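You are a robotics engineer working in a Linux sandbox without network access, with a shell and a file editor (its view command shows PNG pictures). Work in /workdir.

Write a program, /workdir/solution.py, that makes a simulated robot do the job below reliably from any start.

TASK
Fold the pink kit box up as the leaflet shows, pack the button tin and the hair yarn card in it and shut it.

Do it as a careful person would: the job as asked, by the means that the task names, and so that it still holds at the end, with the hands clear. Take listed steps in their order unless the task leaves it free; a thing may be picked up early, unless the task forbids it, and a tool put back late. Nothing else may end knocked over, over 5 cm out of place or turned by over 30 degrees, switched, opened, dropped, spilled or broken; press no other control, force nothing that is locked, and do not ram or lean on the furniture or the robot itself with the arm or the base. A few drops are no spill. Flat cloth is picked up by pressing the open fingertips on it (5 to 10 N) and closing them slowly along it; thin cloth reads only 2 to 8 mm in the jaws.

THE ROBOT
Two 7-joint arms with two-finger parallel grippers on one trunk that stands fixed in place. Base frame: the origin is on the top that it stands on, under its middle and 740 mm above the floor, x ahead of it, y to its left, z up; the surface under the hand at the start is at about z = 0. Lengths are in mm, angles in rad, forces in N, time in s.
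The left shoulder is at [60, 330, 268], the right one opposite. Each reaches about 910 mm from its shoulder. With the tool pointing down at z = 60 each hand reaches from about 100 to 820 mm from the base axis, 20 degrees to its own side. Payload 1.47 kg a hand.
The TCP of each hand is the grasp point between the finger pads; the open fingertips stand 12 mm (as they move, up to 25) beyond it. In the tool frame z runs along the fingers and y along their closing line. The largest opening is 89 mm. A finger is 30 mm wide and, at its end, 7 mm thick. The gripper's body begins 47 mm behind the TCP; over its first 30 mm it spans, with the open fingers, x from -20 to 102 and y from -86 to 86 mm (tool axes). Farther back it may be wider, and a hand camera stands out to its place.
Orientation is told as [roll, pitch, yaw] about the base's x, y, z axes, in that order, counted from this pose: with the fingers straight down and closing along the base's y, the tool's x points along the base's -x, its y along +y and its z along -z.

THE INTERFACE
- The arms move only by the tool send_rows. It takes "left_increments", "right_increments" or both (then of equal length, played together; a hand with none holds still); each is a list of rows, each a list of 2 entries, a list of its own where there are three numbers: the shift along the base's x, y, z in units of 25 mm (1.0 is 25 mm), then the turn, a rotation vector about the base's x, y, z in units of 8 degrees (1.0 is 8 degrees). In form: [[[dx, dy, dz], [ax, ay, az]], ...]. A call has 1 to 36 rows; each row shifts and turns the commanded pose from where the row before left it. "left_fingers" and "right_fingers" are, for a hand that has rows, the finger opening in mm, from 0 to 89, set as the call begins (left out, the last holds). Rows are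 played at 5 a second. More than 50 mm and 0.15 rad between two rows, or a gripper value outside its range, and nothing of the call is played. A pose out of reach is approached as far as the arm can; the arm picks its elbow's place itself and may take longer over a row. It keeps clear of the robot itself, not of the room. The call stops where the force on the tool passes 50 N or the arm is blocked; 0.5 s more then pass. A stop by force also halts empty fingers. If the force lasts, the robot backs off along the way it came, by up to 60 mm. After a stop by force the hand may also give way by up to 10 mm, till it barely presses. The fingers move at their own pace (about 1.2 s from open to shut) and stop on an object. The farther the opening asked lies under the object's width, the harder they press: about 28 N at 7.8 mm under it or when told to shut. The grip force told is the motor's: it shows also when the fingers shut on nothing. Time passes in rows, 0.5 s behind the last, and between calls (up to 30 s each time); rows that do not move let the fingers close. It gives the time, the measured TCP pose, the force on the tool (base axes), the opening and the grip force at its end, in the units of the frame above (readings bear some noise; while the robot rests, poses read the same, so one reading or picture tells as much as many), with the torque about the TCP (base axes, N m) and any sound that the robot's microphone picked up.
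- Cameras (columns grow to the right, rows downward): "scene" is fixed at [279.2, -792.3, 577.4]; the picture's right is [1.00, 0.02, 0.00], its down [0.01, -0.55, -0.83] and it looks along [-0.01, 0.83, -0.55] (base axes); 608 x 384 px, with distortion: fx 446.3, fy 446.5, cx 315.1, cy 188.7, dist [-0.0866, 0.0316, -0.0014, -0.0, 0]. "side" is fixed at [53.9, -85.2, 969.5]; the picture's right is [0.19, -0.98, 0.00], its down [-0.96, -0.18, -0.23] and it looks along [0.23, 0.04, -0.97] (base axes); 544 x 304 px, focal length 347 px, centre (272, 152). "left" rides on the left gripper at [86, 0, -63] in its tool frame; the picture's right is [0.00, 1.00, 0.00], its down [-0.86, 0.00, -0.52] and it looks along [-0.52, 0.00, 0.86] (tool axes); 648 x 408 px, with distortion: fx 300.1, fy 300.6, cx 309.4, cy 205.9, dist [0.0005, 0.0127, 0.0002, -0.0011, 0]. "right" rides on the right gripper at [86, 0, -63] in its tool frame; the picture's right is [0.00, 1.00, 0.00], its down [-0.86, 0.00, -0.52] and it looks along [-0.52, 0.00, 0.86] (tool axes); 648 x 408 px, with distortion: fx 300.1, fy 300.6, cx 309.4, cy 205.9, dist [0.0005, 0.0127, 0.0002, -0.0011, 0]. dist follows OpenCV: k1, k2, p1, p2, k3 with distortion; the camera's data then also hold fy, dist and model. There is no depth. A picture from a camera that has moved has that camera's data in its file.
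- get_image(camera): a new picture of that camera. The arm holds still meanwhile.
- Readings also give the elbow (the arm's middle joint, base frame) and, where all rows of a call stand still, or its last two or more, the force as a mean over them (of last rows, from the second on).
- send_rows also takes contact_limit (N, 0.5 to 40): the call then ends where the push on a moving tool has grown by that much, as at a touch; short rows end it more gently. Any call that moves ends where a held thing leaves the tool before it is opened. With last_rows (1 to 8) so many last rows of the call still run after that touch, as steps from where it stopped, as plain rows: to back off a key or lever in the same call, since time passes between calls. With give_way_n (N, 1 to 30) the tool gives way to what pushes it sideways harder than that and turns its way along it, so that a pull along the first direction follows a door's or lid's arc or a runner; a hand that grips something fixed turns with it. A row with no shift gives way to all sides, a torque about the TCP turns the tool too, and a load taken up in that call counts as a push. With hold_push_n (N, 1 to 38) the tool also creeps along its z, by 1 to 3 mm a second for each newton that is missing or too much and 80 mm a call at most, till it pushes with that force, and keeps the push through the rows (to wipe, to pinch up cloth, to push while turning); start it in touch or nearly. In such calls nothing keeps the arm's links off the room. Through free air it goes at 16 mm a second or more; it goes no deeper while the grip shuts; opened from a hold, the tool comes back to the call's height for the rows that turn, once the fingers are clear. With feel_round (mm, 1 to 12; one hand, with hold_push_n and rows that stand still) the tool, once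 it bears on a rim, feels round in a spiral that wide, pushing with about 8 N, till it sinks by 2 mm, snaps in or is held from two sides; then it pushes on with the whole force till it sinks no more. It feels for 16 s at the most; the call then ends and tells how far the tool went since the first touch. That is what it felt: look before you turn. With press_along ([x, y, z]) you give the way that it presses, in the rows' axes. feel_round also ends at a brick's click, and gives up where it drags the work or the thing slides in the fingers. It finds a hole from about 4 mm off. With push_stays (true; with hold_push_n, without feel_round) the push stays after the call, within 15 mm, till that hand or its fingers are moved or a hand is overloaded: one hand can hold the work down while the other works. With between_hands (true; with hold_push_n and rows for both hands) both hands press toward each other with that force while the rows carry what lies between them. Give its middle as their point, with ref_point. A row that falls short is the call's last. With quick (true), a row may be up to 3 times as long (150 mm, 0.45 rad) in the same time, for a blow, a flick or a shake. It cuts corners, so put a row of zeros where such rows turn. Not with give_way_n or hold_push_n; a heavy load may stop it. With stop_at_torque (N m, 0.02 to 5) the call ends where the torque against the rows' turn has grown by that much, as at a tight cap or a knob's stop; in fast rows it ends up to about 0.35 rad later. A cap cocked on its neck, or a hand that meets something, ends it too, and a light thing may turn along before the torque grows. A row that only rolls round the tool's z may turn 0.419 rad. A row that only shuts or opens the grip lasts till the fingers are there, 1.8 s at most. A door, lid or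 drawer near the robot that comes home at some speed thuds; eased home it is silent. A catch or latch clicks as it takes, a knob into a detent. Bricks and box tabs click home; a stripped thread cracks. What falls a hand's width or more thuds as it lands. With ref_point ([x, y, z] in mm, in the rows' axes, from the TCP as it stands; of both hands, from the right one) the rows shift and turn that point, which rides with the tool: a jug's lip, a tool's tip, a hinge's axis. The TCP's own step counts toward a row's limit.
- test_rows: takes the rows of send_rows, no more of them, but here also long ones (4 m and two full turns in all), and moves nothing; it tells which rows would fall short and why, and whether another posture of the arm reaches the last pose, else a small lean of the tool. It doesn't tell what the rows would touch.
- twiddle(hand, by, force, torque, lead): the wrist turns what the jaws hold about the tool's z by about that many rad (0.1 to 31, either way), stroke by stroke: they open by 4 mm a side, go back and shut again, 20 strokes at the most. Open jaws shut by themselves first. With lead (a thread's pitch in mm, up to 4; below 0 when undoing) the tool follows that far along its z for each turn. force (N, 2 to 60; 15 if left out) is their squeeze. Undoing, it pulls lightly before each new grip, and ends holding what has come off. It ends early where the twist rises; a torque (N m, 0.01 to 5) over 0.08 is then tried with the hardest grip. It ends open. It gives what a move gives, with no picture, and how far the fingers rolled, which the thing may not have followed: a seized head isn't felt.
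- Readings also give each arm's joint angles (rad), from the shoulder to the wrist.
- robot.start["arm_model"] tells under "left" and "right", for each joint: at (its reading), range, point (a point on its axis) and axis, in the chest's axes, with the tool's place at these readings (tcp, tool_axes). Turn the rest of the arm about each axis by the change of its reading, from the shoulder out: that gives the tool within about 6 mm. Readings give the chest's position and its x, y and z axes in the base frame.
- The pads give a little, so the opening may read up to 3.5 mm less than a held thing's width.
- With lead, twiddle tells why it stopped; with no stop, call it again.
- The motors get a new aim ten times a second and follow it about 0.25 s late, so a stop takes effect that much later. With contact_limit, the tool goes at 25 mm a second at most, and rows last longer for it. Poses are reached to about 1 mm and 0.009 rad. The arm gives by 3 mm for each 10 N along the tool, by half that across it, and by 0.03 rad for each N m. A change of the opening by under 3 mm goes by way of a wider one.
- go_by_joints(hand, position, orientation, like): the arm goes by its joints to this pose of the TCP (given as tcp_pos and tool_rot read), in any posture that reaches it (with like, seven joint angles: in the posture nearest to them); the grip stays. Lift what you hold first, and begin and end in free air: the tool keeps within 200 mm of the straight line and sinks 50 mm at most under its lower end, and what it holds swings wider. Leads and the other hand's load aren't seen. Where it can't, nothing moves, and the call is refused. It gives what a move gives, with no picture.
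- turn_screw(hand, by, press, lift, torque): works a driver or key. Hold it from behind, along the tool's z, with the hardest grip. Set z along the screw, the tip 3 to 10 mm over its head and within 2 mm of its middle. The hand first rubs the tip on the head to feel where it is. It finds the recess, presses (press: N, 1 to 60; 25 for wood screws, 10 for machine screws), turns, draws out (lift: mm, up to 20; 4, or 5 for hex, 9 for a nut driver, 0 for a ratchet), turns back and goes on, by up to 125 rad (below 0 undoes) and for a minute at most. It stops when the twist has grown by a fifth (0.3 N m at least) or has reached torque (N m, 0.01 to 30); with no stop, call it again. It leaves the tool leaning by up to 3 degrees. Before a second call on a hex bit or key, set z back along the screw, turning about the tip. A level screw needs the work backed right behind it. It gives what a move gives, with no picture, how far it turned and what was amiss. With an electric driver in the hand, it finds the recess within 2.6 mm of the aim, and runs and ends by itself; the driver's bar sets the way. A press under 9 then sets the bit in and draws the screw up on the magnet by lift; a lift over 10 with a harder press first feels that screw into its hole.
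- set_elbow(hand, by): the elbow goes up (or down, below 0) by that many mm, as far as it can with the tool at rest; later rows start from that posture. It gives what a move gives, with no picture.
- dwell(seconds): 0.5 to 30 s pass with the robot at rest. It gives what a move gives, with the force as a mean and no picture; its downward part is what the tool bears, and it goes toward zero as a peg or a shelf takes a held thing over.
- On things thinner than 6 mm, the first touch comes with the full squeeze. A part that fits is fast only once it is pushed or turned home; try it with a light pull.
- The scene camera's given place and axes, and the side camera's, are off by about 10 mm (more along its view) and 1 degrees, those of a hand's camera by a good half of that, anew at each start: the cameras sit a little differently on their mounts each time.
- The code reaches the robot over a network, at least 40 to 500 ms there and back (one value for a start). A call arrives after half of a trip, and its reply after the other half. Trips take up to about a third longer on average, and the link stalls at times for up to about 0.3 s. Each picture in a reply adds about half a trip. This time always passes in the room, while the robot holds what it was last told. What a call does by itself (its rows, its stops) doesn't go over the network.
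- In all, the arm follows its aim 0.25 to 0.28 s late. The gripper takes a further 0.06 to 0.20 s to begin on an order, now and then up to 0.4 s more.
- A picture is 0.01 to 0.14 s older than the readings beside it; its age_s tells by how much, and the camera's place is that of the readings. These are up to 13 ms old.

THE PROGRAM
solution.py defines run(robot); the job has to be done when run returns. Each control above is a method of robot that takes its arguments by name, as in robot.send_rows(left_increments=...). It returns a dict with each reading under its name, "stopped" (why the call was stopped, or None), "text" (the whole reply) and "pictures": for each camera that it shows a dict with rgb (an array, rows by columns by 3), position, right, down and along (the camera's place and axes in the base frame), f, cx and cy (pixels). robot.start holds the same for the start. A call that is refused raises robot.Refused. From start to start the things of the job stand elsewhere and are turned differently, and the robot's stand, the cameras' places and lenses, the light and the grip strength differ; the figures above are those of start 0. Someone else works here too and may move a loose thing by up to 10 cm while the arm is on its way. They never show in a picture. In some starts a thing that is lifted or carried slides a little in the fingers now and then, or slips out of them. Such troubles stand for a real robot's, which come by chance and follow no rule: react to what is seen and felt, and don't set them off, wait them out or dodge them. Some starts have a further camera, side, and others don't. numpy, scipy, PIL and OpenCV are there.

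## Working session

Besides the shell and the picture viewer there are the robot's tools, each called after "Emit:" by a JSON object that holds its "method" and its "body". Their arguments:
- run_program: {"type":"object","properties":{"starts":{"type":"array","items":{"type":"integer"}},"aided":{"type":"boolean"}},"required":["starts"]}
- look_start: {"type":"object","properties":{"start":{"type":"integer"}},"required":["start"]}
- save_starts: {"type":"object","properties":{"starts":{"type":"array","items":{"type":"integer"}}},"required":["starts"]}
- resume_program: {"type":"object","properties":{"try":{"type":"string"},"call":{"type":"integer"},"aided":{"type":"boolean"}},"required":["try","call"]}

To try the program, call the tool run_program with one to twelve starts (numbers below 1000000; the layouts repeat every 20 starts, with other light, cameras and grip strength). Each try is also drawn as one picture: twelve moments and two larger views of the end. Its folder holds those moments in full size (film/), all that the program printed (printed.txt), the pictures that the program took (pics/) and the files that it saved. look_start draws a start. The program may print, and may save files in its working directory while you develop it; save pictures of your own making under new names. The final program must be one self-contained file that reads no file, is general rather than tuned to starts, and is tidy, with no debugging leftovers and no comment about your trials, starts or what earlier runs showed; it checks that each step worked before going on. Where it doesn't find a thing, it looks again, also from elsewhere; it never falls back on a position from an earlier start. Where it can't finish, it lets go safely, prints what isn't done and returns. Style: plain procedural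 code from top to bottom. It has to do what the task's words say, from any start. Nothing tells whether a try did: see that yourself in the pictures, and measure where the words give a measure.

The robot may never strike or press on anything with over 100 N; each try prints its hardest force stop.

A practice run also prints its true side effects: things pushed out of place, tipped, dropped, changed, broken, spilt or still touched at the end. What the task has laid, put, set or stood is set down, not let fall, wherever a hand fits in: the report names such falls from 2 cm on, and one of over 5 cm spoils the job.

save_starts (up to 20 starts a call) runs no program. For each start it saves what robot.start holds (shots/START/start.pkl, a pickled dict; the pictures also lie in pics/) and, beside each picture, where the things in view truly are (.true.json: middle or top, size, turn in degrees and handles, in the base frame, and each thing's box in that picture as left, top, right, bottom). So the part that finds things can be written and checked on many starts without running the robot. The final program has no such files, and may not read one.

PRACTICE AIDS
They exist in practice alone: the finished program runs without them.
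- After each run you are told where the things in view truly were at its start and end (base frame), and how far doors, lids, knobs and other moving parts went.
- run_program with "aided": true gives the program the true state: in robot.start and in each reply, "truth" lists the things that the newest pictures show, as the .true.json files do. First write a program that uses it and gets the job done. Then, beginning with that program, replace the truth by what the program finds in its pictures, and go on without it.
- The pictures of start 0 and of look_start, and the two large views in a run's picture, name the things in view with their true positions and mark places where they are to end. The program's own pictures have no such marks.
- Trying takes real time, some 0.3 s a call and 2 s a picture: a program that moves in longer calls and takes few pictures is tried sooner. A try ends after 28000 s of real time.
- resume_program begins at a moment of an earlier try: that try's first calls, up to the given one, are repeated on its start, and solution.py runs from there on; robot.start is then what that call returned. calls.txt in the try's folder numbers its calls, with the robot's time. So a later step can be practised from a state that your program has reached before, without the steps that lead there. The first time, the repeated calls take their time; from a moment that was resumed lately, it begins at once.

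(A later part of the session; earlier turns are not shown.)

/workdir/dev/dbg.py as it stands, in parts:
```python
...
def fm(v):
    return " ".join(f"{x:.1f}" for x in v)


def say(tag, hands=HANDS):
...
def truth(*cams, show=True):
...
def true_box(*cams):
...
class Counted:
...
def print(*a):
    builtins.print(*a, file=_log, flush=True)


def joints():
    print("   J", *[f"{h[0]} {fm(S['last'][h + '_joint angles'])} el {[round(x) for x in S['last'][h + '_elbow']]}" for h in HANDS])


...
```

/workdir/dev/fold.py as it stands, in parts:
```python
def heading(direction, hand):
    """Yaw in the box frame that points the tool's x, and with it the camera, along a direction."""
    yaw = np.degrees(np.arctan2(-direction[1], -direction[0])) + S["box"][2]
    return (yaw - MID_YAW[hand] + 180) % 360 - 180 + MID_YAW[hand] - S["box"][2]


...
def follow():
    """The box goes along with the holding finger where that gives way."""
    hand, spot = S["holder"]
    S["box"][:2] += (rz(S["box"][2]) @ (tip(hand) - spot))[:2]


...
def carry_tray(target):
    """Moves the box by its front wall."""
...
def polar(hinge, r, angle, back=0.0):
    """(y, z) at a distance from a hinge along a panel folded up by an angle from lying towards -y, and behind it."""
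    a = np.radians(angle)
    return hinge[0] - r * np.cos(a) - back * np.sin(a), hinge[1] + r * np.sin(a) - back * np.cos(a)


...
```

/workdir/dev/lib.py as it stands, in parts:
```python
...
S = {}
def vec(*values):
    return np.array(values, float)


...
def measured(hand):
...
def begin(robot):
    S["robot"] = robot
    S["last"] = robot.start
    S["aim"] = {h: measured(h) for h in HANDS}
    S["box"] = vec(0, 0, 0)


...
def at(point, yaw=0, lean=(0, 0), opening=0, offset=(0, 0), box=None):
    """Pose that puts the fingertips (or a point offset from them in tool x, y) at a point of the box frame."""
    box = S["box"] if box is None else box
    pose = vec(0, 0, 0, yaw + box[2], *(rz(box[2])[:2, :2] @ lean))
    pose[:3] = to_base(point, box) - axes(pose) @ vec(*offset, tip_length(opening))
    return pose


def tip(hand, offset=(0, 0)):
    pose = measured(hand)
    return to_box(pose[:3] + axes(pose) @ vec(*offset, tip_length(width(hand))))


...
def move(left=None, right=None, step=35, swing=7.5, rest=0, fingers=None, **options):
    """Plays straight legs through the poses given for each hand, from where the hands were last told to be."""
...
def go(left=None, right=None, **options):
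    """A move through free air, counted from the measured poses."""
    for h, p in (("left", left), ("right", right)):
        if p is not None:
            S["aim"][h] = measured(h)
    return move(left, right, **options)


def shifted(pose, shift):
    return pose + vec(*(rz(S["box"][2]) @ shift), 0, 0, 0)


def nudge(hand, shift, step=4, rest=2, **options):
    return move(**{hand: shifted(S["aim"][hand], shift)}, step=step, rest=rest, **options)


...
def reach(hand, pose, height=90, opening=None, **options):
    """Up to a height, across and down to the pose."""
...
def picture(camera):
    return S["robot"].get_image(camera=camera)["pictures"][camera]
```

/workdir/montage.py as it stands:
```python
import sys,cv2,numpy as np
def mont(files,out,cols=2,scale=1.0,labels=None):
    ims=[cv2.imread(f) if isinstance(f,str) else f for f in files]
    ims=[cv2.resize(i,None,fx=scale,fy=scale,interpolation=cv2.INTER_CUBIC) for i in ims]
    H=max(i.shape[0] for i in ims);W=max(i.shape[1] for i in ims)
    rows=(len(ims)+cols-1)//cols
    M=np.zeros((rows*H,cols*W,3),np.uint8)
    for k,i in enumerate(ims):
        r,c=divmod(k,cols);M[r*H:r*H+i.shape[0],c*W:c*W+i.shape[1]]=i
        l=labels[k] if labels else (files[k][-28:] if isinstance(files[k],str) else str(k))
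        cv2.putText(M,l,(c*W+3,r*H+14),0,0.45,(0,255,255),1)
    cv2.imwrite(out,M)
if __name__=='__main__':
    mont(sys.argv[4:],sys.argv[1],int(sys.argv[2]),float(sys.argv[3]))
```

```bash
cd /workdir; cat dev/dbg.py; cat dev/fold.py
```

```text
KNOWN = ("time", "chest", "joint angles", "elbow", "_tcp_pos", "_tool_rot", "_wrist_force", "_moment", "_grip_width", "_finger_force", "allow a turn", "mean force", "truth", "still pressing")


def fm(v):
    return " ".join(f"{x:.1f}" for x in v)


def say(tag, hands=HANDS):
    r = S["last"]
    out = f"[{S.get('calls', 0)}] {tag}"
    for h in hands:
        e = (measured(h) - S["aim"][h])[:3] @ rz(S["box"][2])
        out += f" | {h[0]} {fm(tip(h))} e {fm(e)} F {fm(force(h))}" + (f" w{width(h)} g{r[h + '_finger_force']}" if width(h) > 0.5 else "")
    for h in hands:
        q = r[h + "_joint angles"]
        if np.hypot(q[1], q[5]) < 0.45 or q[3] > 2.9 or r[h + "_elbow"][2] < 430:
            out += f" POSTURE {h[0]} {fm(q)} z{r[h + '_elbow'][2]:.0f}"
    extra = [l for l in r["text"].splitlines() if not any(k in l.split(":")[0] for k in KNOWN)]
    extra = [e for e in extra if not e.startswith("stopped") and e not in S.setdefault("seen", set())]
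    S["seen"] = S.get("seen", set()) | {e for e in extra if "so far" in e}
    print(out, (r["stopped"] or "")[:70], [e[:200] for e in extra] or "")
    if tag == "CUT" and S.get("strict", True) and "held thing" not in (r["stopped"] or "") and "touch" not in (r["stopped"] or ""):
        truth("side", "scene", "left", "right")
        raise SystemExit


def truth(*cams, show=True):
    T = {}
    for c in cams:
        for t in S["robot"].get_image(camera=c).get("truth", []):
            T[t["name"]] = t
    if not cams:
        T = {t["name"]: t for t in S["last"].get("truth", [])}
    if show:
        b = T.get("pink kit box", {})
        key = (b.get("centre"), b.get("yaw"), b.get("tilt"))
        A = {"".join(w[0] for w in n.split()[3:]) if len(n.split()) > 4 else n.split()[-1]: t["now"] for n, t in sorted(T.items()) if "now" in t}
        old = S.get("angles", {})
        print("   TRUTH", *(key if key != S.get("key") else []), " ".join(f"{k}={v}" for k, v in A.items() if abs(v - old.get(k, 0)) > 0.6))
        S["angles"] = {**old, **{k: v for k, v in A.items() if abs(v - old.get(k, 0)) > 0.6}}
        S["key"] = key
    return T


def true_box(*cams):
    b = truth(*cams)["pink kit box"]
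    S["box"] = vec(b["centre"][0], b["centre"][1], (b["yaw"] % 360) - 180)
    T = truth(show=False)
    P = {"left side": (100.4, 0), "right side": (-100.4, 0), "back wall": (0, -100.4), "lid": (0, -195.3), "lid flap": (0, -285.6), "front wall": (0, 100.4), "inner wall": (0, 153.7)}
    A, B = [(0, 0)], [b["centre"][:2]]
    for n, p in P.items():
        t = T.get("pink kit box " + n)
        if t and t["centre"][2] <= 2:
            A.append(p); B.append(t["centre"][:2])
    if len(A) > 2:
        A, B = np.array(A, float), np.array(B, float)
        a, c = A - A.mean(0), B - B.mean(0)
        yaw = np.degrees(np.arctan2((a[:, 0] * c[:, 1] - a[:, 1] * c[:, 0]).sum(), (a * c).sum()))
        S["box"] = vec(*(B.mean(0) - rz(yaw)[:2, :2] @ A.mean(0)), yaw)
    print("   BOX", fm(S["box"]))


class Counted:
    def __init__(self, robot, first=0):
        self.robot = robot
        self.start = robot.start
        self.Refused = robot.Refused
        S["calls"] = first

    def __getattr__(self, name):
        def call(**k):
            S["calls"] += 1
            return getattr(self.robot, name)(**k)
        return call


import builtins
_log = open("log.txt", "w")


def print(*a):
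    builtins.print(*a, file=_log, flush=True)


def joints():
    print("   J", *[f"{h[0]} {fm(S['last'][h + '_joint angles'])} el {[round(x) for x in S['last'][h + '_elbow']]}" for h in HANDS])


def spheres(pose, w):
    t = tip_length(w)
    L = []
    for s in (-1, 1):
        for x in (-7, 7):
            L += [(x, s * (w / 2 + 1), t - 8, 8), (x, s * (w / 2 + 3), t - 22, 9), (x, s * (w / 2 + 12), -20, 10)]
        L += [(0, s * (w * 0.35 + 28), -38, 13), (0, s * (w * 0.2 + 36), -52, 14), (0, s * 28, -68, 22), (0, s * 16, -95, 30), (-40, s * 8, -95, 22), (-40, s * 8, -115, 22)]
    L += [(0, 0, -68, 22), (0, 0, -125, 40), (0, 0, -160, 42), (0, 0, -200, 45), (0, 0, -245, 50), (88, 0, -68, 21), (65, 0, -92, 10), (45, 0, -112, 10)]
    L = np.array(L, float)
    return pose[:3] + L[:, :3] @ axes(pose).T, L[:, 3], L[:, :3]


def watch(poses, fingers):
    n = len(next(iter(poses.values())))
    worst = {}
    def note(k, d, i, part):
        j = np.unravel_index(d.argmin(), d.shape)
        if d[j] < worst.get(k, (8,))[0]:
            worst[k] = (round(d[j]), f"row {i}/{n}", [np.round(p[q]).astype(int).tolist() for p, q in zip(part, j)])
    for i in range(n):
        G = {h: spheres(poses[h][i] if h in poses else measured(h), max(width(h), fingers.get(h, 0))) for h in HANDS}
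        (a, ra, pa), (b, rb, pb) = G["left"], G["right"]
        note("hands", np.linalg.norm(a[:, None] - b[None], axis=2) - ra[:, None] - rb[None], i, (pa, pb))
        for h in poses:
            c, r, p = G[h]
            note(h + " mast", np.hypot(c[:, 0], c[:, 1]) - r - np.where(c[:, 2] - r < 125, 68, 30), i, (p,))
            note(h + " bases", np.hypot(c[:, 0] - 60, abs(c[:, 1]) - 330) - r - 62 + 1e3 * (c[:, 2] > 380), i, (p,))
            note(h + " table", c[:, 2] - r - 15 + 1e3 * (p[:, 2] > -30), i, (p,))
            for name, lf in S.get("leaflets", {}).items():
                q = (c - vec(*lf, 0)) @ rz(-9)
                d = (-97 - q[:, 0]) * 0.89 + q[:, 2] * 0.455 - r
                note(h + " " + name, np.maximum(np.maximum(d, abs(q[:, 1]) - 210 - r), q[:, 2] - 265 - r), i, (p,))
    if worst:
        print("  NEAR", worst)
        if min(v[0] for v in worst.values()) < -6:
            raise SystemExit("collision ahead")


WORST = {"kit1": (572, -188), "kit2": (607, -152), "kit3": (643, -252), "bead1": (316, -721), "bead2": (351, -685), "bead3": (422, -685)}


def heading(direction, hand):
    """Yaw in the box frame that points the tool's x, and with it the camera, along a direction."""
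    yaw = np.degrees(np.arctan2(-direction[1], -direction[0])) + S["box"][2]
    return (yaw - MID_YAW[hand] + 180) % 360 - 180 + MID_YAW[hand] - S["box"][2]


def hold(hand, point, facing, lean, newtons=25, height=90):
    """Presses the card onto the table with shut fingers, and keeps pressing."""
    reach(hand, at((*point, 12), heading(facing, hand), lean), height, 0)
    move(**{hand: S["aim"][hand]}, rest=10, hold_push_n=newtons, push_stays=True, press_along=[0, 0, -1])
    say("hold", [hand])
    S["holder"] = hand, tip(hand)
    return force(hand)[2] > 0.6 * newtons


def lift_edge(hand, hinge, out, angle, push=14.0):
    """Lifts a flat flap by the friction of a fingertip pushed against its edge."""
    corner = (-15, 0)
    press(hand, 5)
    for _ in range(14):
        f = force(hand)
        if f @ out > push - 1.5:
            break
        sink = np.clip((3.5 - f[2]) * 0.2 + max(tip(hand, corner)[2] - 0.1, 0), -0.5, 1.5)
        nudge(hand, -out * np.clip((push - f @ out) * 0.45, 0.7, 2.5) - UP * sink)
    say("edge")
    for _ in range(40):
        follow()
        arm = tip(hand, corner) - hinge
        now = np.arctan2(arm[2], arm @ out)
        if np.degrees(now) > angle:
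            return True
        radial = out * np.cos(now) + UP * np.sin(now)
        ahead = UP * np.cos(now + 0.07) - out * np.sin(now + 0.07)
        if force(hand) @ radial < 0.2 * push:
            return False
        nudge(hand, 6 * ahead - radial * np.clip((push - force(hand) @ radial) * 0.3, -2, 2))
        if S.get("verbose"): say(f"arc {np.degrees(now):.0f}", [hand]); truth()
    return False


def follow():
    """The box goes along with the holding finger where that gives way."""
    hand, spot = S["holder"]
    S["box"][:2] += (rz(S["box"][2]) @ (tip(hand) - spot))[:2]


def fold_flap(hand, hinge, out, length, angle, tilt=(0, 0)):
    hinge, out = vec(*hinge, 1.5), vec(*out, 0)
    yaw = heading(out, hand)
    pose = lambda r, z, lean=0: at(hinge + out * r + UP * (z - 1.5), yaw, out[:2] * lean + tilt, offset=(-15, 0))
    reach(hand, pose(length + 5, 3), opening=0)
    if not lift_edge(hand, hinge, out, 48):
        return False
    go(**{hand: [pose(length + 5, 0.85 * length), pose(length + 5, 7)]}, step=12)
    follow(); truth()
    path = [pose(length * np.cos(a) + 1, 1.5 + length * np.sin(a) - lap) for a, lap in zip(np.radians([22, 35, 48, 62]), [12, 11, 10, 9])]
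    r = length - 8
    go(**{hand: path + [pose(0, r)]}, step=6, rest=1); say("up", [hand]); truth()
    for a in np.radians([115, 135, angle - 8, angle - 4, angle, angle]):
        follow()
        go(**{hand: pose(r * np.cos(a) + 1.5 * np.sin(a), 1.5 + r * np.sin(a) - 1.5 * np.cos(a), 10)}, step=6, rest=2); say("over", [hand]); truth()
    go(**{hand: [pose(-0.5 * r, r + 4, 10), pose(12, length + 18)]}, step=12); truth()
    return True


def fold_ear(hand, sx, sy, angle):
    yaw = heading((-1, 0), hand)
    pose = lambda u, v, z=14, lean=0: at((sx * (76.6 - u), sy * (73.3 + v), z), yaw, (lean, 0))
    lean = 20 if (sx, sy) == (-1, -1) else 0
    follow()
    reach(hand, pose(-50 - lean / 2, 24, 20, lean), 75, 0)
    a = np.radians(angle)
    end = pose(36 * np.sin(a) + 15 + 4, 36 * np.cos(a) - 6)
    for p in [pose(10 - lean / 2, 34, 20, lean), pose(35, 22, 16, lean / 2), pose(46, -10), pose(44, -34), end]:
        go(**{hand: p}, step=8, rest=2)
    say("ear", [hand]); truth()
    go(**{hand: [pose(52, -44), pose(52, -44, 75)]}, step=15); truth()


def square_side(hand, sx, y):
    yaw = heading((-1, 0), hand)
    pose = lambda x, z=30: at((sx * (x + 15), y, z), yaw)
    reach(hand, pose(100), 75, 0)
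    go(**{hand: pose(78)}, step=6, rest=2); say("square", [hand]); truth()
    go(**{hand: [pose(95), pose(95, 75)]}, step=15); truth()


def carry_box(target):
    """Moves the box by its raised far side."""
    start = S["box"].copy()
    yaw = heading((0, 1), "right")
    pose = lambda z, opening, box=start: at((78, 0, z), yaw, opening=opening, box=box)
    reach("right", pose(16, 45), 75, 45)
    grip("right", 0); say("gripped"); truth()
    go(right=[pose(16, 3, start + (target - start) * t) for t in np.linspace(0, 1, 5)], step=15, swing=4); say("moved")
    S["box"] = target.copy()
    grip("right", 45)
    rise("right", 80)


def raise_front_wall():
    yaw = heading((0, 1), "left")
    pose = lambda y, z: at((0, y, z), yaw, offset=(-15, 0))
    reach("left", pose(181, 3), 60, 0)
    if not lift_edge("left", vec(0, 127, 1.5), vec(0, 1, 0), 56):
        return False
    go(left=[pose(180, 44), pose(180, 3)], step=12); truth()
    follow()
    for a, r, lap in zip(np.radians([9, 18, 28, 40, 52, 65, 90, 105]), [95, 93, 92, 91, 90, 90, 90, 90], [12, 12, 12, 13, 16, 20, 27, 27]):
        go(left=pose(76.7 + r * np.cos(a), 1.5 + r * np.sin(a) - lap), step=6, rest=1); say("front", ["left"]); truth()
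    go(left=[pose(125, 75)], step=15); truth()
    return True


def roll_inner_wall():
    yaw = heading((1, 0), "left")
    side = np.sign(axes(at((0, 0, 0), yaw))[:, 1] @ rz(S["box"][2])[:, 1])
    pose = lambda y, z, lean, w: at((36, y, z), yaw, (18, lean), w, (0, side * w / 2))
    go(left=[at((20, 190, 80), heading((0, 1), "left")), pose(190, 60, 33, 50)], fingers={"left": 50})
    follow()
    go(left=[pose(180, 38, 33, 50), pose(80, 38, 33, 50), pose(80, 23, 33, 50)], step=6, rest=1); say("roll", ["left"]); truth()
    for w, z, lean in ((45, 19, 30), (39, 17, 24), (33, 17, 19), (27, 17, 14), (21, 17, 9), (16, 16, 4), (12, 15, 0)):
        go(left=pose(79.5, z, lean, w), fingers={"left": w}, step=6, rest=1); say("roll", ["left"]); truth()
    rise("right", 75)
    grip("left", 0); say("pinch", ["left"]); truth()
    grip("left", 7); say("light", ["left"]); truth()


def press_tabs():
    S["box"][:2] += (rz(S["box"][2]) @ (0, tip("left")[1] - 73.3, 0))[:2]
    yaw = heading((0, 1), "right")
    pose = lambda z, x=-45, y=71: at((x, y, z), yaw, (-18, 0))
    go(right=[at((-90, -30, 100), heading((-1, 0), "right"), (-18, 0)), pose(100, -90, -30), pose(75, -60), pose(62), pose(58)], step=20); say("over")
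    for k in range(16):
        nudge("right", (0, 0, -2.5)); say("down"); truth()
        if force("right")[2] > 36:
            break
    picture("left")
    nudge("right", (0, 0, 25)); say("up"); truth()
    grip("left", 20); truth()
    grip("left", 50); truth()


def carry_tray(target):
    """Moves the box by its front wall."""
    start = S["box"].copy()
    yaw = heading((1, 0), "left")
    pose = lambda z, opening, box=start: at((0, 73.3, z), yaw, opening=opening, box=box)
    reach("left", pose(20, 45), 75, 45)
    grip("left", 0); say("gripped"); truth()
    go(left=[pose(20, 10, start + (target - start) * t) for t in np.linspace(0, 1, 5)], step=15, swing=4); say("moved")
    S["box"] = target.copy()
    grip("left", 45)
    rise("left", 80)


def polar(hinge, r, angle, back=0.0):
    """(y, z) at a distance from a hinge along a panel folded up by an angle from lying towards -y, and behind it."""
    a = np.radians(angle)
    return hinge[0] - r * np.cos(a) - back * np.sin(a), hinge[1] + r * np.sin(a) - back * np.cos(a)


def raise_back_wall(flap=75):
    yaw = heading((1, 0), "right")
    hinge = (-76.7, 1.5)
    pose = lambda a, opening, r=16: at((-15, *polar(polar(hinge, 190.5, a), r, a + flap)), yaw, (-5, a + flap - 90), opening)
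    reach("right", pose(0, 40), 75, 40)
    grip("right", 0); say("flap"); truth()
    go(right=[pose(a, 3) for a in range(6, 55, 6)], step=15, swing=4); say("lifted"); truth()
    go(right=[pose(a, 3) for a in range(48, 23, -6)], step=15, swing=4); say("back"); truth()
    grip("right", 40); truth()
    yaw2 = heading((0, 1), "right")
    pose2 = lambda y, z, lean=-30: at((0, y, z), yaw2, (0, lean), offset=(15, 0))
    go(right=[pose(24, 40, 70), pose2(-275, 140, -10)], step=20); truth()
    joints(); S["last"] = S["robot"].set_elbow(hand="right", by=200); say("elbow"); joints()
    follow()
    go(right=[pose2(-275, 20)], fingers={"right": 0}, step=20); truth()
    go(right=[pose2(-250, 20)], step=15); say("under"); truth()
    for a, r in ((14, 172), (24, 168), (35, 164), (50, 160), (65, 160), (80, 162), (88, 164), (96, 166)):
        go(right=pose2(*polar(hinge, r, a, 1.5)), step=12, rest=1)
        say(f"raise {a}", ["right"]); truth()
    go(right=[pose2(*polar(hinge, 160, a, 8)) for a in (80, 65, 50, 35, 25)], step=10); truth()
    joints()


def hold_front(newtons=22):
    yaw = heading((0, 1), "left")
    reach("left", at((33, 79.5, 60), yaw, (30, 10)), 80, 0)
    move(left=S["aim"]["left"], rest=10, hold_push_n=newtons, push_stays=True, press_along=[0, 0, -1]); say("hold"); truth(); joints()
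    S["holder"] = "left", tip("left")


def shut_lid():
    yaw = heading((0, 1), "right")
    pose = lambda y, z, lean=-30: at((-15, y, z), yaw, (5, lean), offset=(15, 0))
    for a in (35, 50, 65, 80, 90, 96):
        go(right=pose(*polar((-76.7, 1.5), 160, a, 1.5)), step=12, rest=1); say(f"raise {a}"); truth()
    hinge = (-76.7, 48.5)
    for a, r in ((108, 113), (120, 113), (130, 113), (140, 113), (147, 113), (153, 113), (158, 113), (162, 113), (166, 113), (170, 113)):
        lean = min(-30 + (a - 108) * 0.6, 0)
        follow()
        go(right=pose(*polar(hinge, r, a, 1.5), lean), step=8, rest=2)
        say(f"shut {a}"); truth()
    picture("left"); picture("right")
    go(left=[shifted(measured("left"), (0, 0, 12)), shifted(measured("left"), (30, 60, 40))], step=15); truth()
    for a in (173, 176, 178, 180, 181, 182):
        go(right=pose(*polar(hinge, 113, a, 1.5), 0), step=5, rest=2); say(f"shut {a}", ["right"]); truth()
    nudge("right", (0, 0, 10)); say("off"); truth()
    nudge("right", (0, 0, 50), step=10); say("off"); truth()
    S["robot"].dwell(seconds=10); truth("side", "scene", "left", "right")
```

```bash
cd /workdir; cat dev/m1.py; echo -------; cat dev/m4.py; echo -------; cat dev/m5.py; ls dev runs runs/035*; cat mk.sh last.sh
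```

```text
def run(robot):
    begin(Counted(robot))
    true_box('side')
    hold("left", (-40, 0), (-1, 0), (-8, 25))
    print(fold_flap("right", (76.6, 0), (1, 0), 47.4, 157))
    rise("right", 100); rise("left", 100)
    reach("left", at((-144, 60, 100), 0))
    true_box('side')
    carry_box(vec(290, -100, 0))
    true_box('side')
    hold("right", (40, 0), (1, 0), (8, -25))
    print(fold_flap("left", (-76.6, 0), (-1, 0), 47.4, 157))
    rise("left", 100); rise("right", 100)
    true_box('side')
    say("SIDES DONE")
    hold("right", (0, -45), (-1, 0), (15, -20), 30)
    fold_ear("left", 1, 1, 159)
    fold_ear("left", -1, 1, 159)
    rise("right", 100); reach("right", at((100, -100, 100), 0))
    true_box('side')
    hold("left", (0, 135), (-1, 0), (0, 10), 30)
    fold_ear("right", 1, -1, 159)
    square_side("right", 1, -20)
    fold_ear("right", -1, -1, 159)
    square_side("right", -1, -20)
    rise("left", 100); reach("left", at((0, 190, 100), 90))
    true_box('side')
    say("EARS DONE")
    hold("right", (0, -15), (-1, 0), (12, -12), 30)
    print(raise_front_wall())
    roll_inner_wall()
    truth('side', 'scene', 'left')
-------


def run(robot):
    begin(Counted(robot, 184))
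    S["leaflet"] = (572, -200)
    true_box('side')
    rise("left", 80)
    go(right=[at((-60, -20, 130), heading((0, 1), "right"), (-10, 0)), at((30, -180, 130), heading((0, 1), "right"))])
    go(right=at((60, -180, 150), heading((1, 0), "right")))
    carry_tray(vec(268, 20, 0))
    true_box('side')
    hold("left", (-38, -208), (-1, 0), (-8, 25), 30)
    print(fold_flap("right", (71.9, -208), (1, 0), 38.1, 150))
    rise("right", 100); rise("left", 100)
    reach("right", at((80, -330, 100), heading((1, 0), "right")))
    true_box('side')
    hold("left", (0, -180), (-1, 0), (0, 25), 30)
    print(fold_flap("right", (0, -266.7), (0, -1), 37.8, 130, (15, 0)))
    joints()
    rise("right", 100); rise("left", 100)
    reach("left", at((-130, -60, 100), heading((-1, 0), "left")))
    reach("right", at((60, -260, 100), heading((1, 0), "right")))
    true_box('side')
    hold("right", (38, -208), (1, 0), (8, -25), 30)
    print(fold_flap("left", (-71.9, -208), (-1, 0), 38.1, 150))
    joints()
    rise("left", 100); rise("right", 100)
    true_box('side', 'scene')
-------


def run(robot):
    begin(Counted(robot, 312))
    S["leaflets"] = {"kit": (678, -223)}
    true_box('side')
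    hinge, out = vec(0, -266.7, 1.5), vec(0, -1, 0)
    yaw = heading(out, "right")
    pose = lambda r, z, lean=0: at(hinge + out * r + UP * (z - 1.5), yaw, out[:2] * lean, offset=(-15, 0))
    r, top = 30, 164
    path = [pose(r * np.cos(a) + 1.5 * np.sin(a), 1.5 + r * np.sin(a) - 1.5 * np.cos(a), -np.interp(np.degrees(a), [90, 150], [0, -10])) for a in np.radians([90, 115, 135, 150, top - 6, top])]
    go(right=path, step=8, rest=2); say(f"over {top}", ["right"]); truth()
    go(right=path[::-1] + [pose(15, 30)], step=8); truth("side")
    rise("right", 90); rise("left", 90)
    reach("left", at((0, 40, 100), heading((-1, 0), "left"), (20, 0)))
    S["leaflets"] = WORST
    true_box('side')
    hold_front()
    raise_back_wall(90)
    rise("left", 80)
    true_box('side', 'scene')
    say("BACK WALL DONE")
    hold_front()
    shut_lid()
dev:
dbg.py
e1.py
e2.py
e3.py
e4.py
e5.py
e6.py
e7.py
e8.py
fold.py
lib.py
m1.py
m2.py
m3.py
m4.py
m5.py
m6.py

runs:
002_start0
003_start8
004_start8
005_start8
006_start8
007_start8
008_start8
009_start8
010_start8
011_start8
012_start7
013_start7
014_start7
015_start7
016_start7
017_start7
018_start7
019_start7
020_start7
021_start7
022_start7
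023_start7
024_start7
025_start7
026_start7
027_start7
028_start7
029_start7
030_start7
031_start7
032_start7
033_start7
034_start7
035_start7

runs/035_start7:
calls.txt
film
film.png
log.txt
pics
printed.txt
solution.py
#!/bin/bash
cat dev/lib.py dev/dbg.py "$@" > solution.py; python3 -m py_compile solution.py
#!/bin/bash
cat $(ls -d runs/* | tail -1)/log.txt | cut -c1-${1:-250} | awk '/^   TRUTH/{printf "%s", $0; next}{printf "\n%s",$0}'
```

```bash
cd /workdir; ./last.sh | tail -40; ls runs/035_start7/pics runs/035_start7/film; cat runs/035_start7/printed.txt | tail -40
```

```text
   TRUTH [243.0, -6.0, 2.0] -150.0 0 iw=96.3 lbe=85.1 lfe=89.6 llw=86.6 ls=90.3 lf=75.6 rbe=86.4 rlw=86.4 rs=90.2 wt=82.8
   BOX 243.1 -6.3 30.0
[314] over 164 | r -1.4 -252.7 10.0 e -1.5 0.4 1.4 F 1.3 -0.7 2.1     TRUTH [243.0, -7.0, 2.0] -150.0 0 lf=161.8   TRUTH lf=87.9   TRUTH [243.0, -6.0, 2.0] -150.0 0 fw=89.4 rfe=89.6
   BOX 243.0 -6.0 30.0
[323] hold | l 31.2 77.6 50.1 e -1.5 -1.7 -10.0 F -3.9 3.8 18.4 | r 1.0 -295.9 90.0 e 0.4 0.5 0.0 F -0.1 0.0 -0.0     TRUTH fw=90.5
   J l -0.7 -0.6 1.3 2.7 1.2 1.3 1.8 el [-22, 189, 517] r 1.1 -0.4 -0.9 2.6 -0.4 0.8 1.6 el [57, -417, 552]
[326] flap | l 31.7 77.2 50.1 e -1.2 -2.0 -10.0 F -3.0 4.0 22.3 | r -16.4 -266.9 17.4 e -1.4 0.3 0.5 F 0.0 -0.0 -0.1 w2.7 g25.2     TRUTH [244.0, -6.0, 2.0] -150.0 0 lf=89.9
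[327] lifted | l 32.1 76.9 50.0 e -0.8 -2.3 -10.1 F -1.3 3.7 22.3 | r -14.5 -175.8 164.9 e 0.4 -0.1 -0.1 F -2.5 -0.4 -1.2 w3.3 g25.1     TRUTH [245.0, -7.0, 2.0] -150.0 0 lid=13.6 lf=86.4
[328] back | l 32.4 76.5 50.1 e -0.5 -2.7 -10.0 F -1.9 2.9 22.5 | r -14.0 -245.5 92.0 e 1.1 -1.1 -1.7 F -2.8 -2.9 1.3 w3.3 g25.1     TRUTH [245.0, -6.0, 2.0] -150.0 0 lid=3.5 lf=90.2   TRUTH lid=-0.3 lf=88.1   TRUTH [245.0, -7.0, 2.0] -150.0 0 
   J l -0.7 -0.6 1.3 2.7 1.2 1.3 1.8 el [-23, 188, 517] r 1.5 -1.1 -1.2 2.5 -0.8 1.3 -1.2 el [94, -580, 424]
[331] elbow | l 32.4 76.3 50.1 e -0.5 -2.8 -10.0 F -1.1 2.8 22.3 | r -0.7 -289.3 137.7 e -0.6 0.5 0.0 F 0.2 -0.4 0.2 w39.7 g0.0  ['right hand out of reach, approached as far as the arm can: row 1']
   J l -0.7 -0.6 1.3 2.7 1.3 1.3 1.8 el [-24, 196, 518] r 0.6 -0.4 -0.5 2.6 0.0 1.0 -1.9 el [25, -382, 561]   TRUTH 
[333] under | l 31.3 77.5 50.1 e -0.5 -3.0 -10.0 F -1.6 2.6 21.1 | r -0.6 -263.3 13.1 e -0.5 -0.2 0.7 F 0.8 -0.9 -0.7     TRUTH 
[334] raise 14 | r -0.0 -257.2 33.6 e -0.0 -0.3 -0.7 F -0.1 0.2 -0.2     TRUTH lid=0.7
[335] raise 24 | r 0.2 -245.0 62.0 e 0.2 -1.3 1.0 F 1.0 -0.3 0.0     TRUTH lid=3.5
[336] raise 35 | r -0.3 -224.5 85.8 e -0.3 0.3 -1.0 F -0.3 -1.3 -0.6     TRUTH lid=6.7
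[337] raise 50 | r -0.4 -193.3 116.5 e -0.4 0.4 0.9 F -1.2 -0.9 -0.5     TRUTH [245.0, -7.0, 2.0] -150.0 1 lid=10.2
[338] raise 65 | r 0.4 -158.6 138.5 e 0.4 0.3 0.2 F -0.4 -1.3 -1.3     TRUTH [245.0, -7.0, 3.0] -150.0 1 
[339] raise 80 | r 0.4 -119.3 153.5 e 0.4 0.1 0.3 F 1.0 -0.0 0.0     TRUTH [245.0, -7.0, 2.0] -150.0 1 
[340] raise 88 | r -0.6 -97.3 155.8 e -0.5 -0.4 -2.0 F 0.4 0.1 -0.1     TRUTH [245.0, -7.0, 2.0] -150.0 0 
[341] raise 96 | r -0.1 -72.7 159.5 e -0.2 1.0 0.2 F -0.4 -1.5 -0.2     TRUTH lid=9.2   TRUTH lid=0.3
   J l -0.7 -0.6 1.3 2.7 1.3 1.3 1.8 el [-25, 192, 517] r 0.7 -0.0 -0.6 2.6 0.6 0.9 -2.5 el [112, -330, 562]   TRUTH fw=89.4
   BOX 245.0 -7.0 30.0
[345] BACK WALL DONE | l 29.0 81.7 71.8 e -3.0 4.0 -8.1 F 0.2 0.1 0.7 | r 0.3 -239.3 55.3 e 0.2 -1.8 0.9 F 0.7 -0.0 0.5  
[347] hold | l 35.7 77.5 50.0 e 3.0 -1.8 -10.1 F -2.7 4.0 17.9 | r 0.3 -239.3 55.4 e 0.3 -1.7 1.0 F 0.1 0.1 -0.2     TRUTH [246.0, -7.0, 2.0] -150.0 0 fw=90.5
   J l -0.7 -0.6 1.3 2.7 1.2 1.2 1.8 el [-12, 194, 521] r 0.7 -0.0 -0.6 2.6 0.6 0.9 -2.5 el [109, -328, 560]
[348] raise 35 | l 35.8 77.4 50.0 e 3.1 -2.0 -10.1 F -3.2 5.0 22.8 | r -16.5 -221.9 84.0 e -1.1 -0.2 -0.6 F -0.6 0.5 -0.1     TRUTH 
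[349] raise 50 | l 35.8 77.2 50.0 e 3.1 -2.2 -10.1 F -3.5 5.1 23.6 | r -16.0 -193.3 116.0 e -0.6 0.4 0.4 F 0.9 -0.9 1.2     TRUTH lid=1.5
[350] raise 65 | l 36.0 77.1 50.1 e 3.3 -2.3 -10.1 F -2.9 4.7 22.4 | r -14.3 -158.1 137.9 e 1.2 0.6 -0.5 F -0.2 -1.3 0.6     TRUTH lid=2.9
[351] raise 80 | l 36.2 77.0 49.9 e 3.5 -2.4 -10.2 F -3.1 4.4 22.8 | r -15.0 -119.2 151.7 e 0.4 -0.3 0.4 F 0.1 -0.2 -0.6     TRUTH lid=4.8
[352] raise 90 | l 36.3 76.9 49.9 e 3.6 -2.4 -10.2 F -3.4 3.8 22.5 | r -15.0 -91.4 154.4 e 0.1 -0.2 0.4 F 0.3 -0.6 0.3     TRUTH bw=85.8 lid=6.1
[353] raise 96 | l 36.3 76.8 49.9 e 3.6 -2.5 -10.2 F -2.8 3.8 21.5 | r -15.6 -74.8 153.5 e -0.2 -0.3 0.2 F 0.4 -0.8 -0.4     TRUTH bw=90.5 lid=7.9
[354] shut 108 | l 35.8 77.5 49.9 e 3.7 -2.6 -10.2 F -2.9 3.7 22.4 | r -15.7 -57.0 148.2 e -0.4 -0.9 -0.7 F 0.4 -0.7 0.1     TRUTH lid=16.9
[355] shut 120 | l 35.8 77.5 49.9 e 3.8 -2.6 -10.2 F -2.0 3.6 22.1 | r -15.1 -35.0 141.2 e 0.1 0.2 -0.2 F 0.0 -0.8 0.1     TRUTH lid=29.4
[356] shut 130 | l 35.7 77.4 49.9 e 3.8 -2.8 -10.2 F -2.5 3.5 21.9 | r -15.4 -19.8 131.8 e -0.2 -0.1 0.1 F -0.3 -0.5 0.4     TRUTH lid=39.3
[357] shut 140 | l 35.7 77.5 50.0 e 3.8 -2.8 -10.1 F -2.4 3.3 22.0 | r -14.4 -5.2 119.9 e 0.7 0.5 0.4 F 0.4 -1.3 0.1     TRUTH [246.0, -8.0, 2.0] -150.0 0 llw=87.7 lid=49.3 rlw=87.7
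[358] shut 147 | l 35.6 77.3 50.1 e 3.7 -3.0 -10.0 F -2.3 3.6 21.6 | r -15.3 2.1 110.7 e -0.2 -0.1 1.1 F -0.5 -0.5 0.9     TRUTH [246.0, -8.0, 2.0] -151.0 0 lid=55.9
[359] shut 153 | l 35.9 78.5 49.8 e 3.9 -2.0 -10.3 F -1.0 5.4 21.4 | r -15.1 6.0 103.6 e 0.1 -2.4 3.2 F -7.2 -11.4 14.5     TRUTH [246.0, -7.0, 2.0] -151.0 0 fw=89.5 lid=59.9 lf=86.6
[360] CUT | r -14.5 7.7 105.2 e 0.7 3.9 1.7 F -16.0 -26.6 40.9 stopped in row 4 (right hand): the force on the tool passed its limit  ['stops so far: 1, the hardest at 55 N']   TRUTH [244.0, -5.0, 2.0] -152.0 0 lbe=89.6 lid=60.5 lf=84.3 rbe=89.6runs/035_start7/film:
00_601s.png
01_601s.png
02_634s.png
03_634s.png
04_669s.png
05_669s.png
06_698s.png
07_698s.png
08_729s.png
09_729s.png
10_731s.png
11_731s.png

runs/035_start7/pics:
369_side.json
369_side.png
372_side.json
372_side.png
377_side.json
377_side.png
402_side.json
402_side.png
403_scene.json
403_scene.png
419_side.json
419_side.png
420_scene.json
420_scene.png
421_left.json
421_left.png
422_right.json
422_right.png
```

View /workdir/runs/035_start7/film.png

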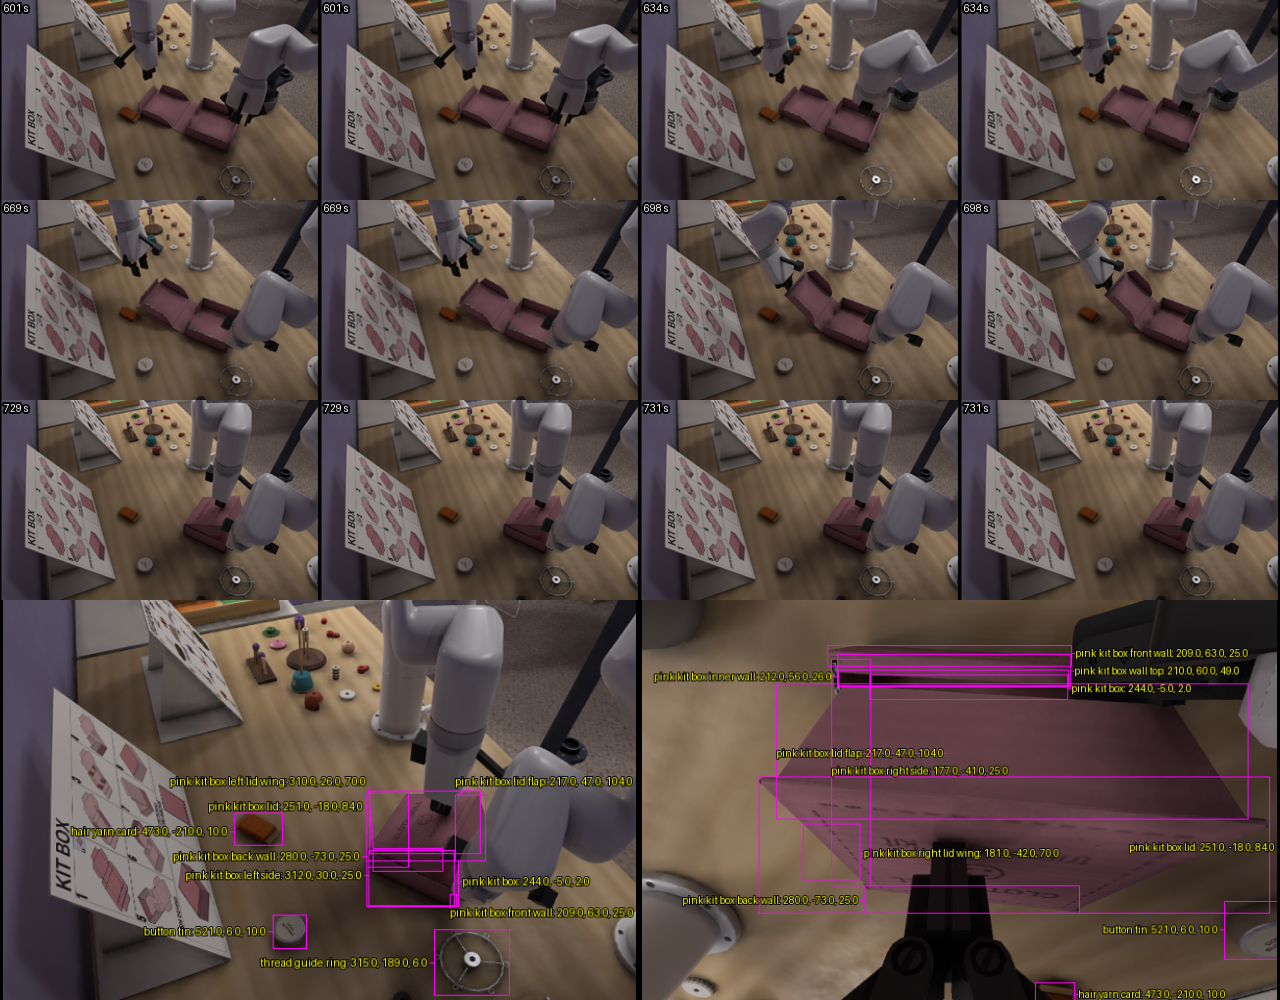

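```bash
cd /workdir; python3 montage.py v/a.png 2 1.3 runs/035_start7/pics/421_left.png runs/035_start7/pics/422_right.png runs/035_start7/pics/420_scene.png runs/035_start7/pics/419_side.png
```

```text
(no output)
```

View /workdir/v/a.png

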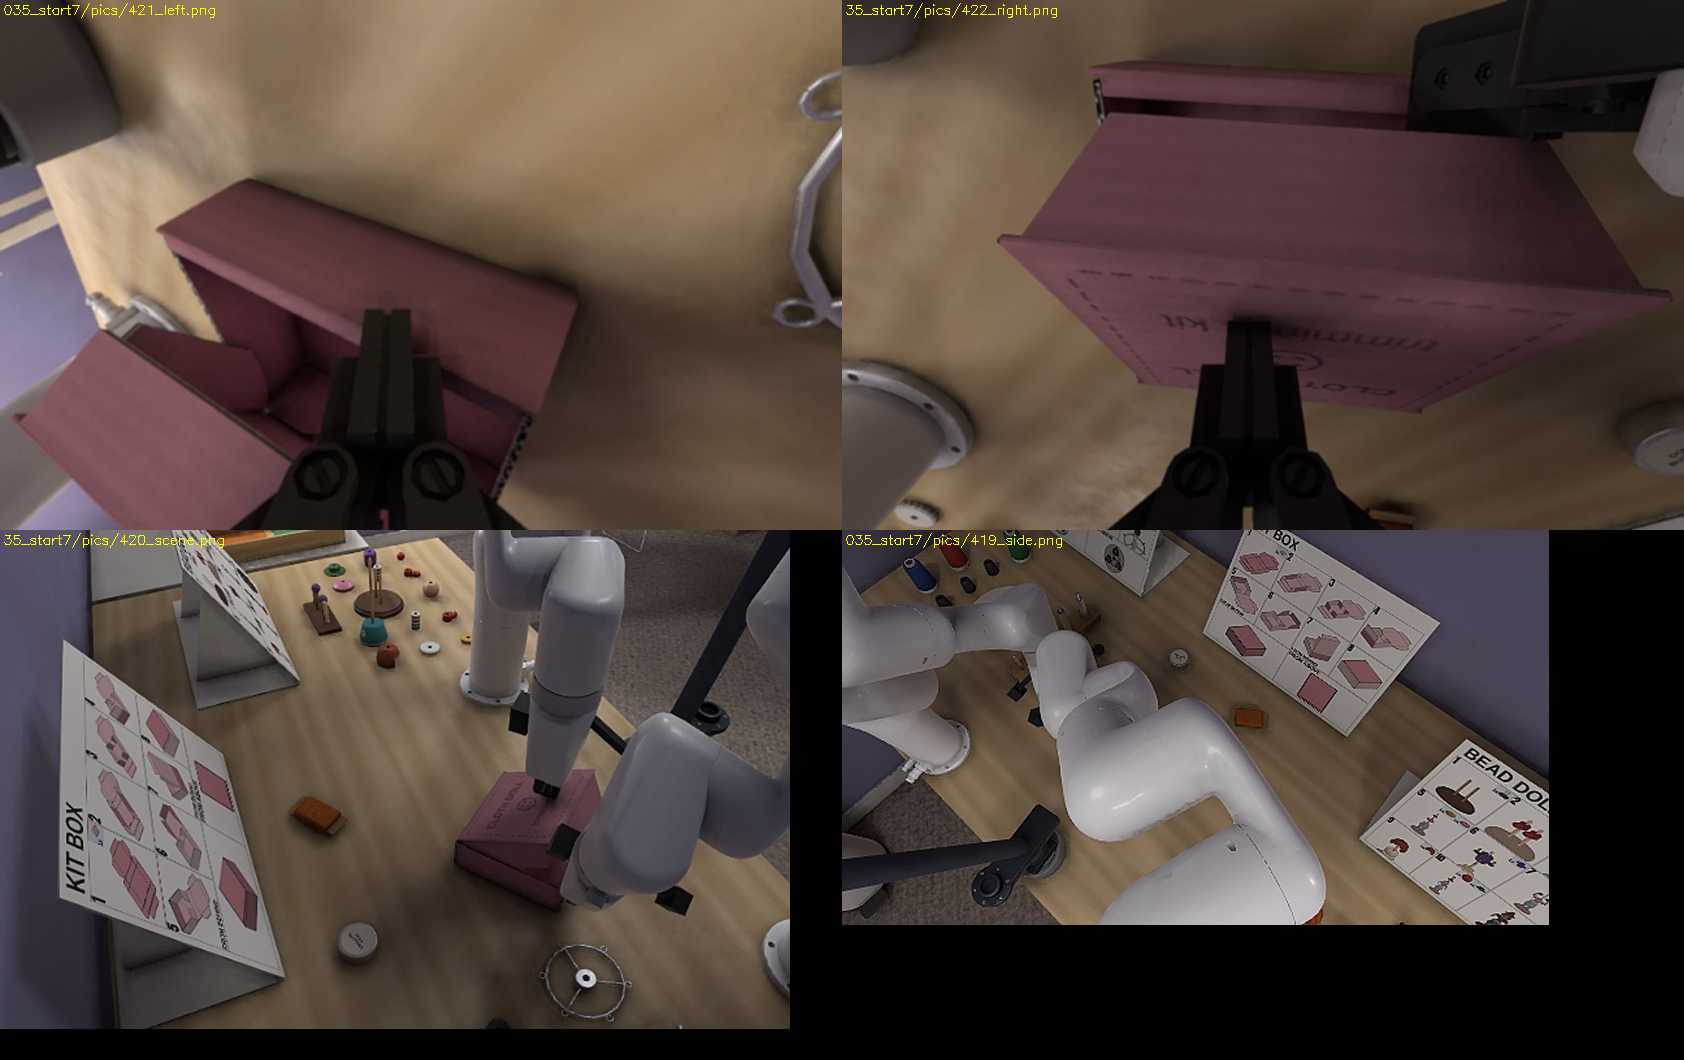

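```bash
cd /workdir
cat > dev/m6.py <<'EOF'


def shoehorn(newtons=15):
    yaw = heading((0, 1), "left")
    reach("left", at((25, 67, 64), yaw, (15, 22), offset=(-15, 0)), 80, 0)
    move(left=S["aim"]["left"], rest=10, hold_push_n=newtons, push_stays=True, press_along=[0, 0, -1]); say("hold"); truth(); joints()
    print("corner", fm(tip("left", (-15, 0))))
    S["holder"] = "left", tip("left")


def run(robot):
    begin(Counted(robot, 345))
    S["leaflets"] = {"kit": (678, -223)}
    true_box('side')
    yaw = heading((0, 1), "right")
    pose = lambda y, z, lean=-30: at((-15, y, z), yaw, (5, lean), offset=(15, 0))
    go(right=[pose(-275, 60), pose(-285, 190)])
    reach("left", at((0, 73, 100), heading((1, 0), "left")))
    C = vec(300, -110, 20)
    go(right=at((-15, -285, 190), yaw + 10, (5, -20), box=C)); joints()
    carry_tray(C)
    true_box('side', 'left')
    yaw = heading((0, 1), "right")
    shoehorn()
    go(right=[pose(-262, 190, -20), pose(-262, 70), pose(-225, 70)], step=20); say("under"); truth(); joints()
    for a in (35, 50, 65, 80, 90, 96):
        go(right=pose(*polar((-76.7, 1.5), 160, a, 1.5)), step=12, rest=1); say(f"raise {a}"); truth()
    hinge = (-76.7, 48.5)
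    for a, r in ((108, 113), (120, 113), (130, 113), (140, 113), (147, 113), (153, 113), (158, 113), (161, 113), (164, 113), (167, 113), (170, 113), (173, 113)):
        lean = min(-30 + (a - 108) * 0.4, 0)
        follow()
        go(right=pose(*polar(hinge, r, a, 1.5), lean), step=8, rest=2)
        say(f"shut {a}"); truth()
    picture("left"); picture("right")
    print("corner", fm(tip("left", (-15, 0))))
    go(left=[shifted(measured("left"), (0, 3, 6)), shifted(measured("left"), (20, 60, 40))], step=10); truth()
    for a in (176, 178, 180, 181, 182):
        go(right=pose(*polar(hinge, 113, a, 1.5), 0), step=5, rest=2); say(f"shut {a}", ["right"]); truth()
    nudge("right", (0, 0, 10)); say("off"); truth()
    nudge("right", (0, 0, 50), step=10); say("off"); truth()
    S["robot"].dwell(seconds=10); truth("side", "scene", "left", "right")
EOF
./mk.sh dev/fold.py dev/m6.py; grep -n "" runs/035_start7/calls.txt | sed -n '385,406p' | cut -c1-120
```

```text
(no output)
```

```bash
cd /workdir; wc -l runs/035_start7/calls.txt; tail -22 runs/035_start7/calls.txt | cut -c1-140
```

```text
364 runs/035_start7/calls.txt
343 696.5 s send_rows
344 697.0 s get_image
345 697.6 s get_image
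346 699.6 s send_rows
347 702.9 s send_rows
348 704.9 s send_rows
349 706.9 s send_rows
350 708.9 s send_rows
351 710.9 s send_rows
352 712.6 s send_rows
353 714.3 s send_rows
354 716.2 s send_rows
355 718.4 s send_rows
356 720.4 s send_rows
357 722.4 s send_rows
358 724.1 s send_rows
359 726.0 s send_rows
360 727.5 s send_rows
361 728.0 s get_image
362 728.7 s get_image
363 729.4 s get_image
364 730.1 s get_image
```

Emit:
{"method": "resume_program", "body": {"try": "035_start7", "call": 345, "aided": true}}

```text
start 7: the program ran to its end; ended at 793 s after 49 calls; force stops 0; side effects: none; picture: runs/036_start7/film.png
truly, at the start (base frame, mm): pink kit box middle [283.0, -113.0, 2.0], turned 166.0 degrees; button tin middle [521.0, 6.0, 10.0], turned 100.0 degrees; pink kit box inside top [283.0, -114.0, 3.0], turned 166.0 degrees; hair yarn card middle [473.0, -210.0, 10.0], turned -64.0 degrees; kit box leaflet middle [678.0, -223.0, 133.0], turned -99.0 degrees; pink kit box inner wall middle [322.0, 36.0, 2.0], turned to 0.0 degrees (shut 90.0, open 0.0); pink kit box wall top middle [315.0, 11.0, 2.0], turned to -0.0 degrees (shut 90.0, open 0.0); pink kit box left lid wing middle [321.0, -327.0, 2.0], turned to 0.0 degrees (shut 90.0, open 0.0); pink kit box left front ear middle [406.0, -38.0, 2.0], turned to -0.0 degrees (shut 90.0, open 0.0); thumb nut middle [440.0, 184.0, 8.0], turned -99.0 degrees; pink kit box front wall middle [308.0, -15.0, 2.0], turned to -0.0 degrees (shut 90.0, open 0.0); thread guide ring middle [315.0, 189.0, 6.0], turned -99.0 degrees; pink kit box left back ear middle [355.0, -234.0, 2.0], turned to 0.0 degrees (shut 90.0, open 0.0); thick mast rod middle [445.0, 275.0, 54.0], turned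 -99.0 degrees; spool pin middle [390.0, 283.0, 40.0], turned -99.0 degrees; white mast rod middle [499.0, 266.0, 53.0], turned -99.0 degrees
truly, at the end (base frame, mm): pink kit box middle [300.0, -112.0, 2.0], turned -161.0 degrees; button tin middle [521.0, 6.0, 10.0], turned 100.0 degrees; hair yarn card middle [473.0, -210.0, 10.0], turned -64.0 degrees; pink kit box lid middle [302.0, -118.0, 49.0], turned to 91.4 degrees (shut 90.0, open 0.0); pink kit box wall top middle [276.0, -42.0, 49.0], turned to 80.6 degrees (shut 90.0, open 0.0); pink kit box lid flap middle [279.0, -50.0, 31.0], turned to 88.3 degrees (shut 90.0, open 0.0); pink kit box inner wall middle [277.0, -46.0, 26.0], turned to 98.4 degrees (shut 90.0, open 0.0); pink kit box front wall middle [275.0, -39.0, 25.0], turned to 89.5 degrees (shut 90.0, open 0.0); pink kit box right lid wing middle [233.0, -139.0, 32.0], turned to 87.8 degrees (shut 90.0, open 0.0); pink kit box right side middle [228.0, -137.0, 25.0], turned to 90.1 degrees (shut 90.0, open 0.0); pink kit box left lid wing middle [370.0, -91.0, 32.0], turned to 87.8 degrees (shut 90.0, open 0.0); pink kit box left side middle [372.0, -87.0, 25.0], turned to 90.2 degrees (shut 90.0, open 0.0); pink kit box back wall middle [326.0, -185.0, 25.0], turned to 87.9 degrees (shut 90.0, open 0.0); thread guide ring middle [315.0, 189.0, 6.0], turned -99.0 degrees; thumb nut middle [440.0, 184.0, 8.0], turned -99.0 degrees; spool pin middle [301.0, 297.0, 40.0], turned -99.0 degrees
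truly, parts that move: pink kit box inner wall turns from 90 (shut) to 0 (open) degrees: 0 at the start, 0 to 98.4 on the way, 98.4 at the end; pink kit box wall top turns from 90 (shut) to 0 (open) degrees: -0 at the start, -0 to 82.8 on the way, 80.6 at the end; pink kit box left lid wing turns from 90 (shut) to 0 (open) degrees: 0 at the start, 0 to 88 on the way, 87.8 at the end; pink kit box left front ear turns from 90 (shut) to 0 (open) degrees: -0 at the start, -0 to 90 on the way, 89.8 at the end; pink kit box front wall turns from 90 (shut) to 0 (open) degrees: -0 at the start, -0 to 90.5 on the way, 89.5 at the end; pink kit box left back ear turns from 90 (shut) to 0 (open) degrees: 0 at the start, 0 to 89.8 on the way, 89.5 at the end; pink kit box lid flap turns from 90 (shut) to 0 (open) degrees: 75.6 at the start, 75.6 to 161.8 on the way, 88.3 at the end; pink kit box lid turns from 90 (shut) to 0 (open) degrees: 0.2 at the start, -0.4 to 92.4 on the way, 91.4 at the end
```

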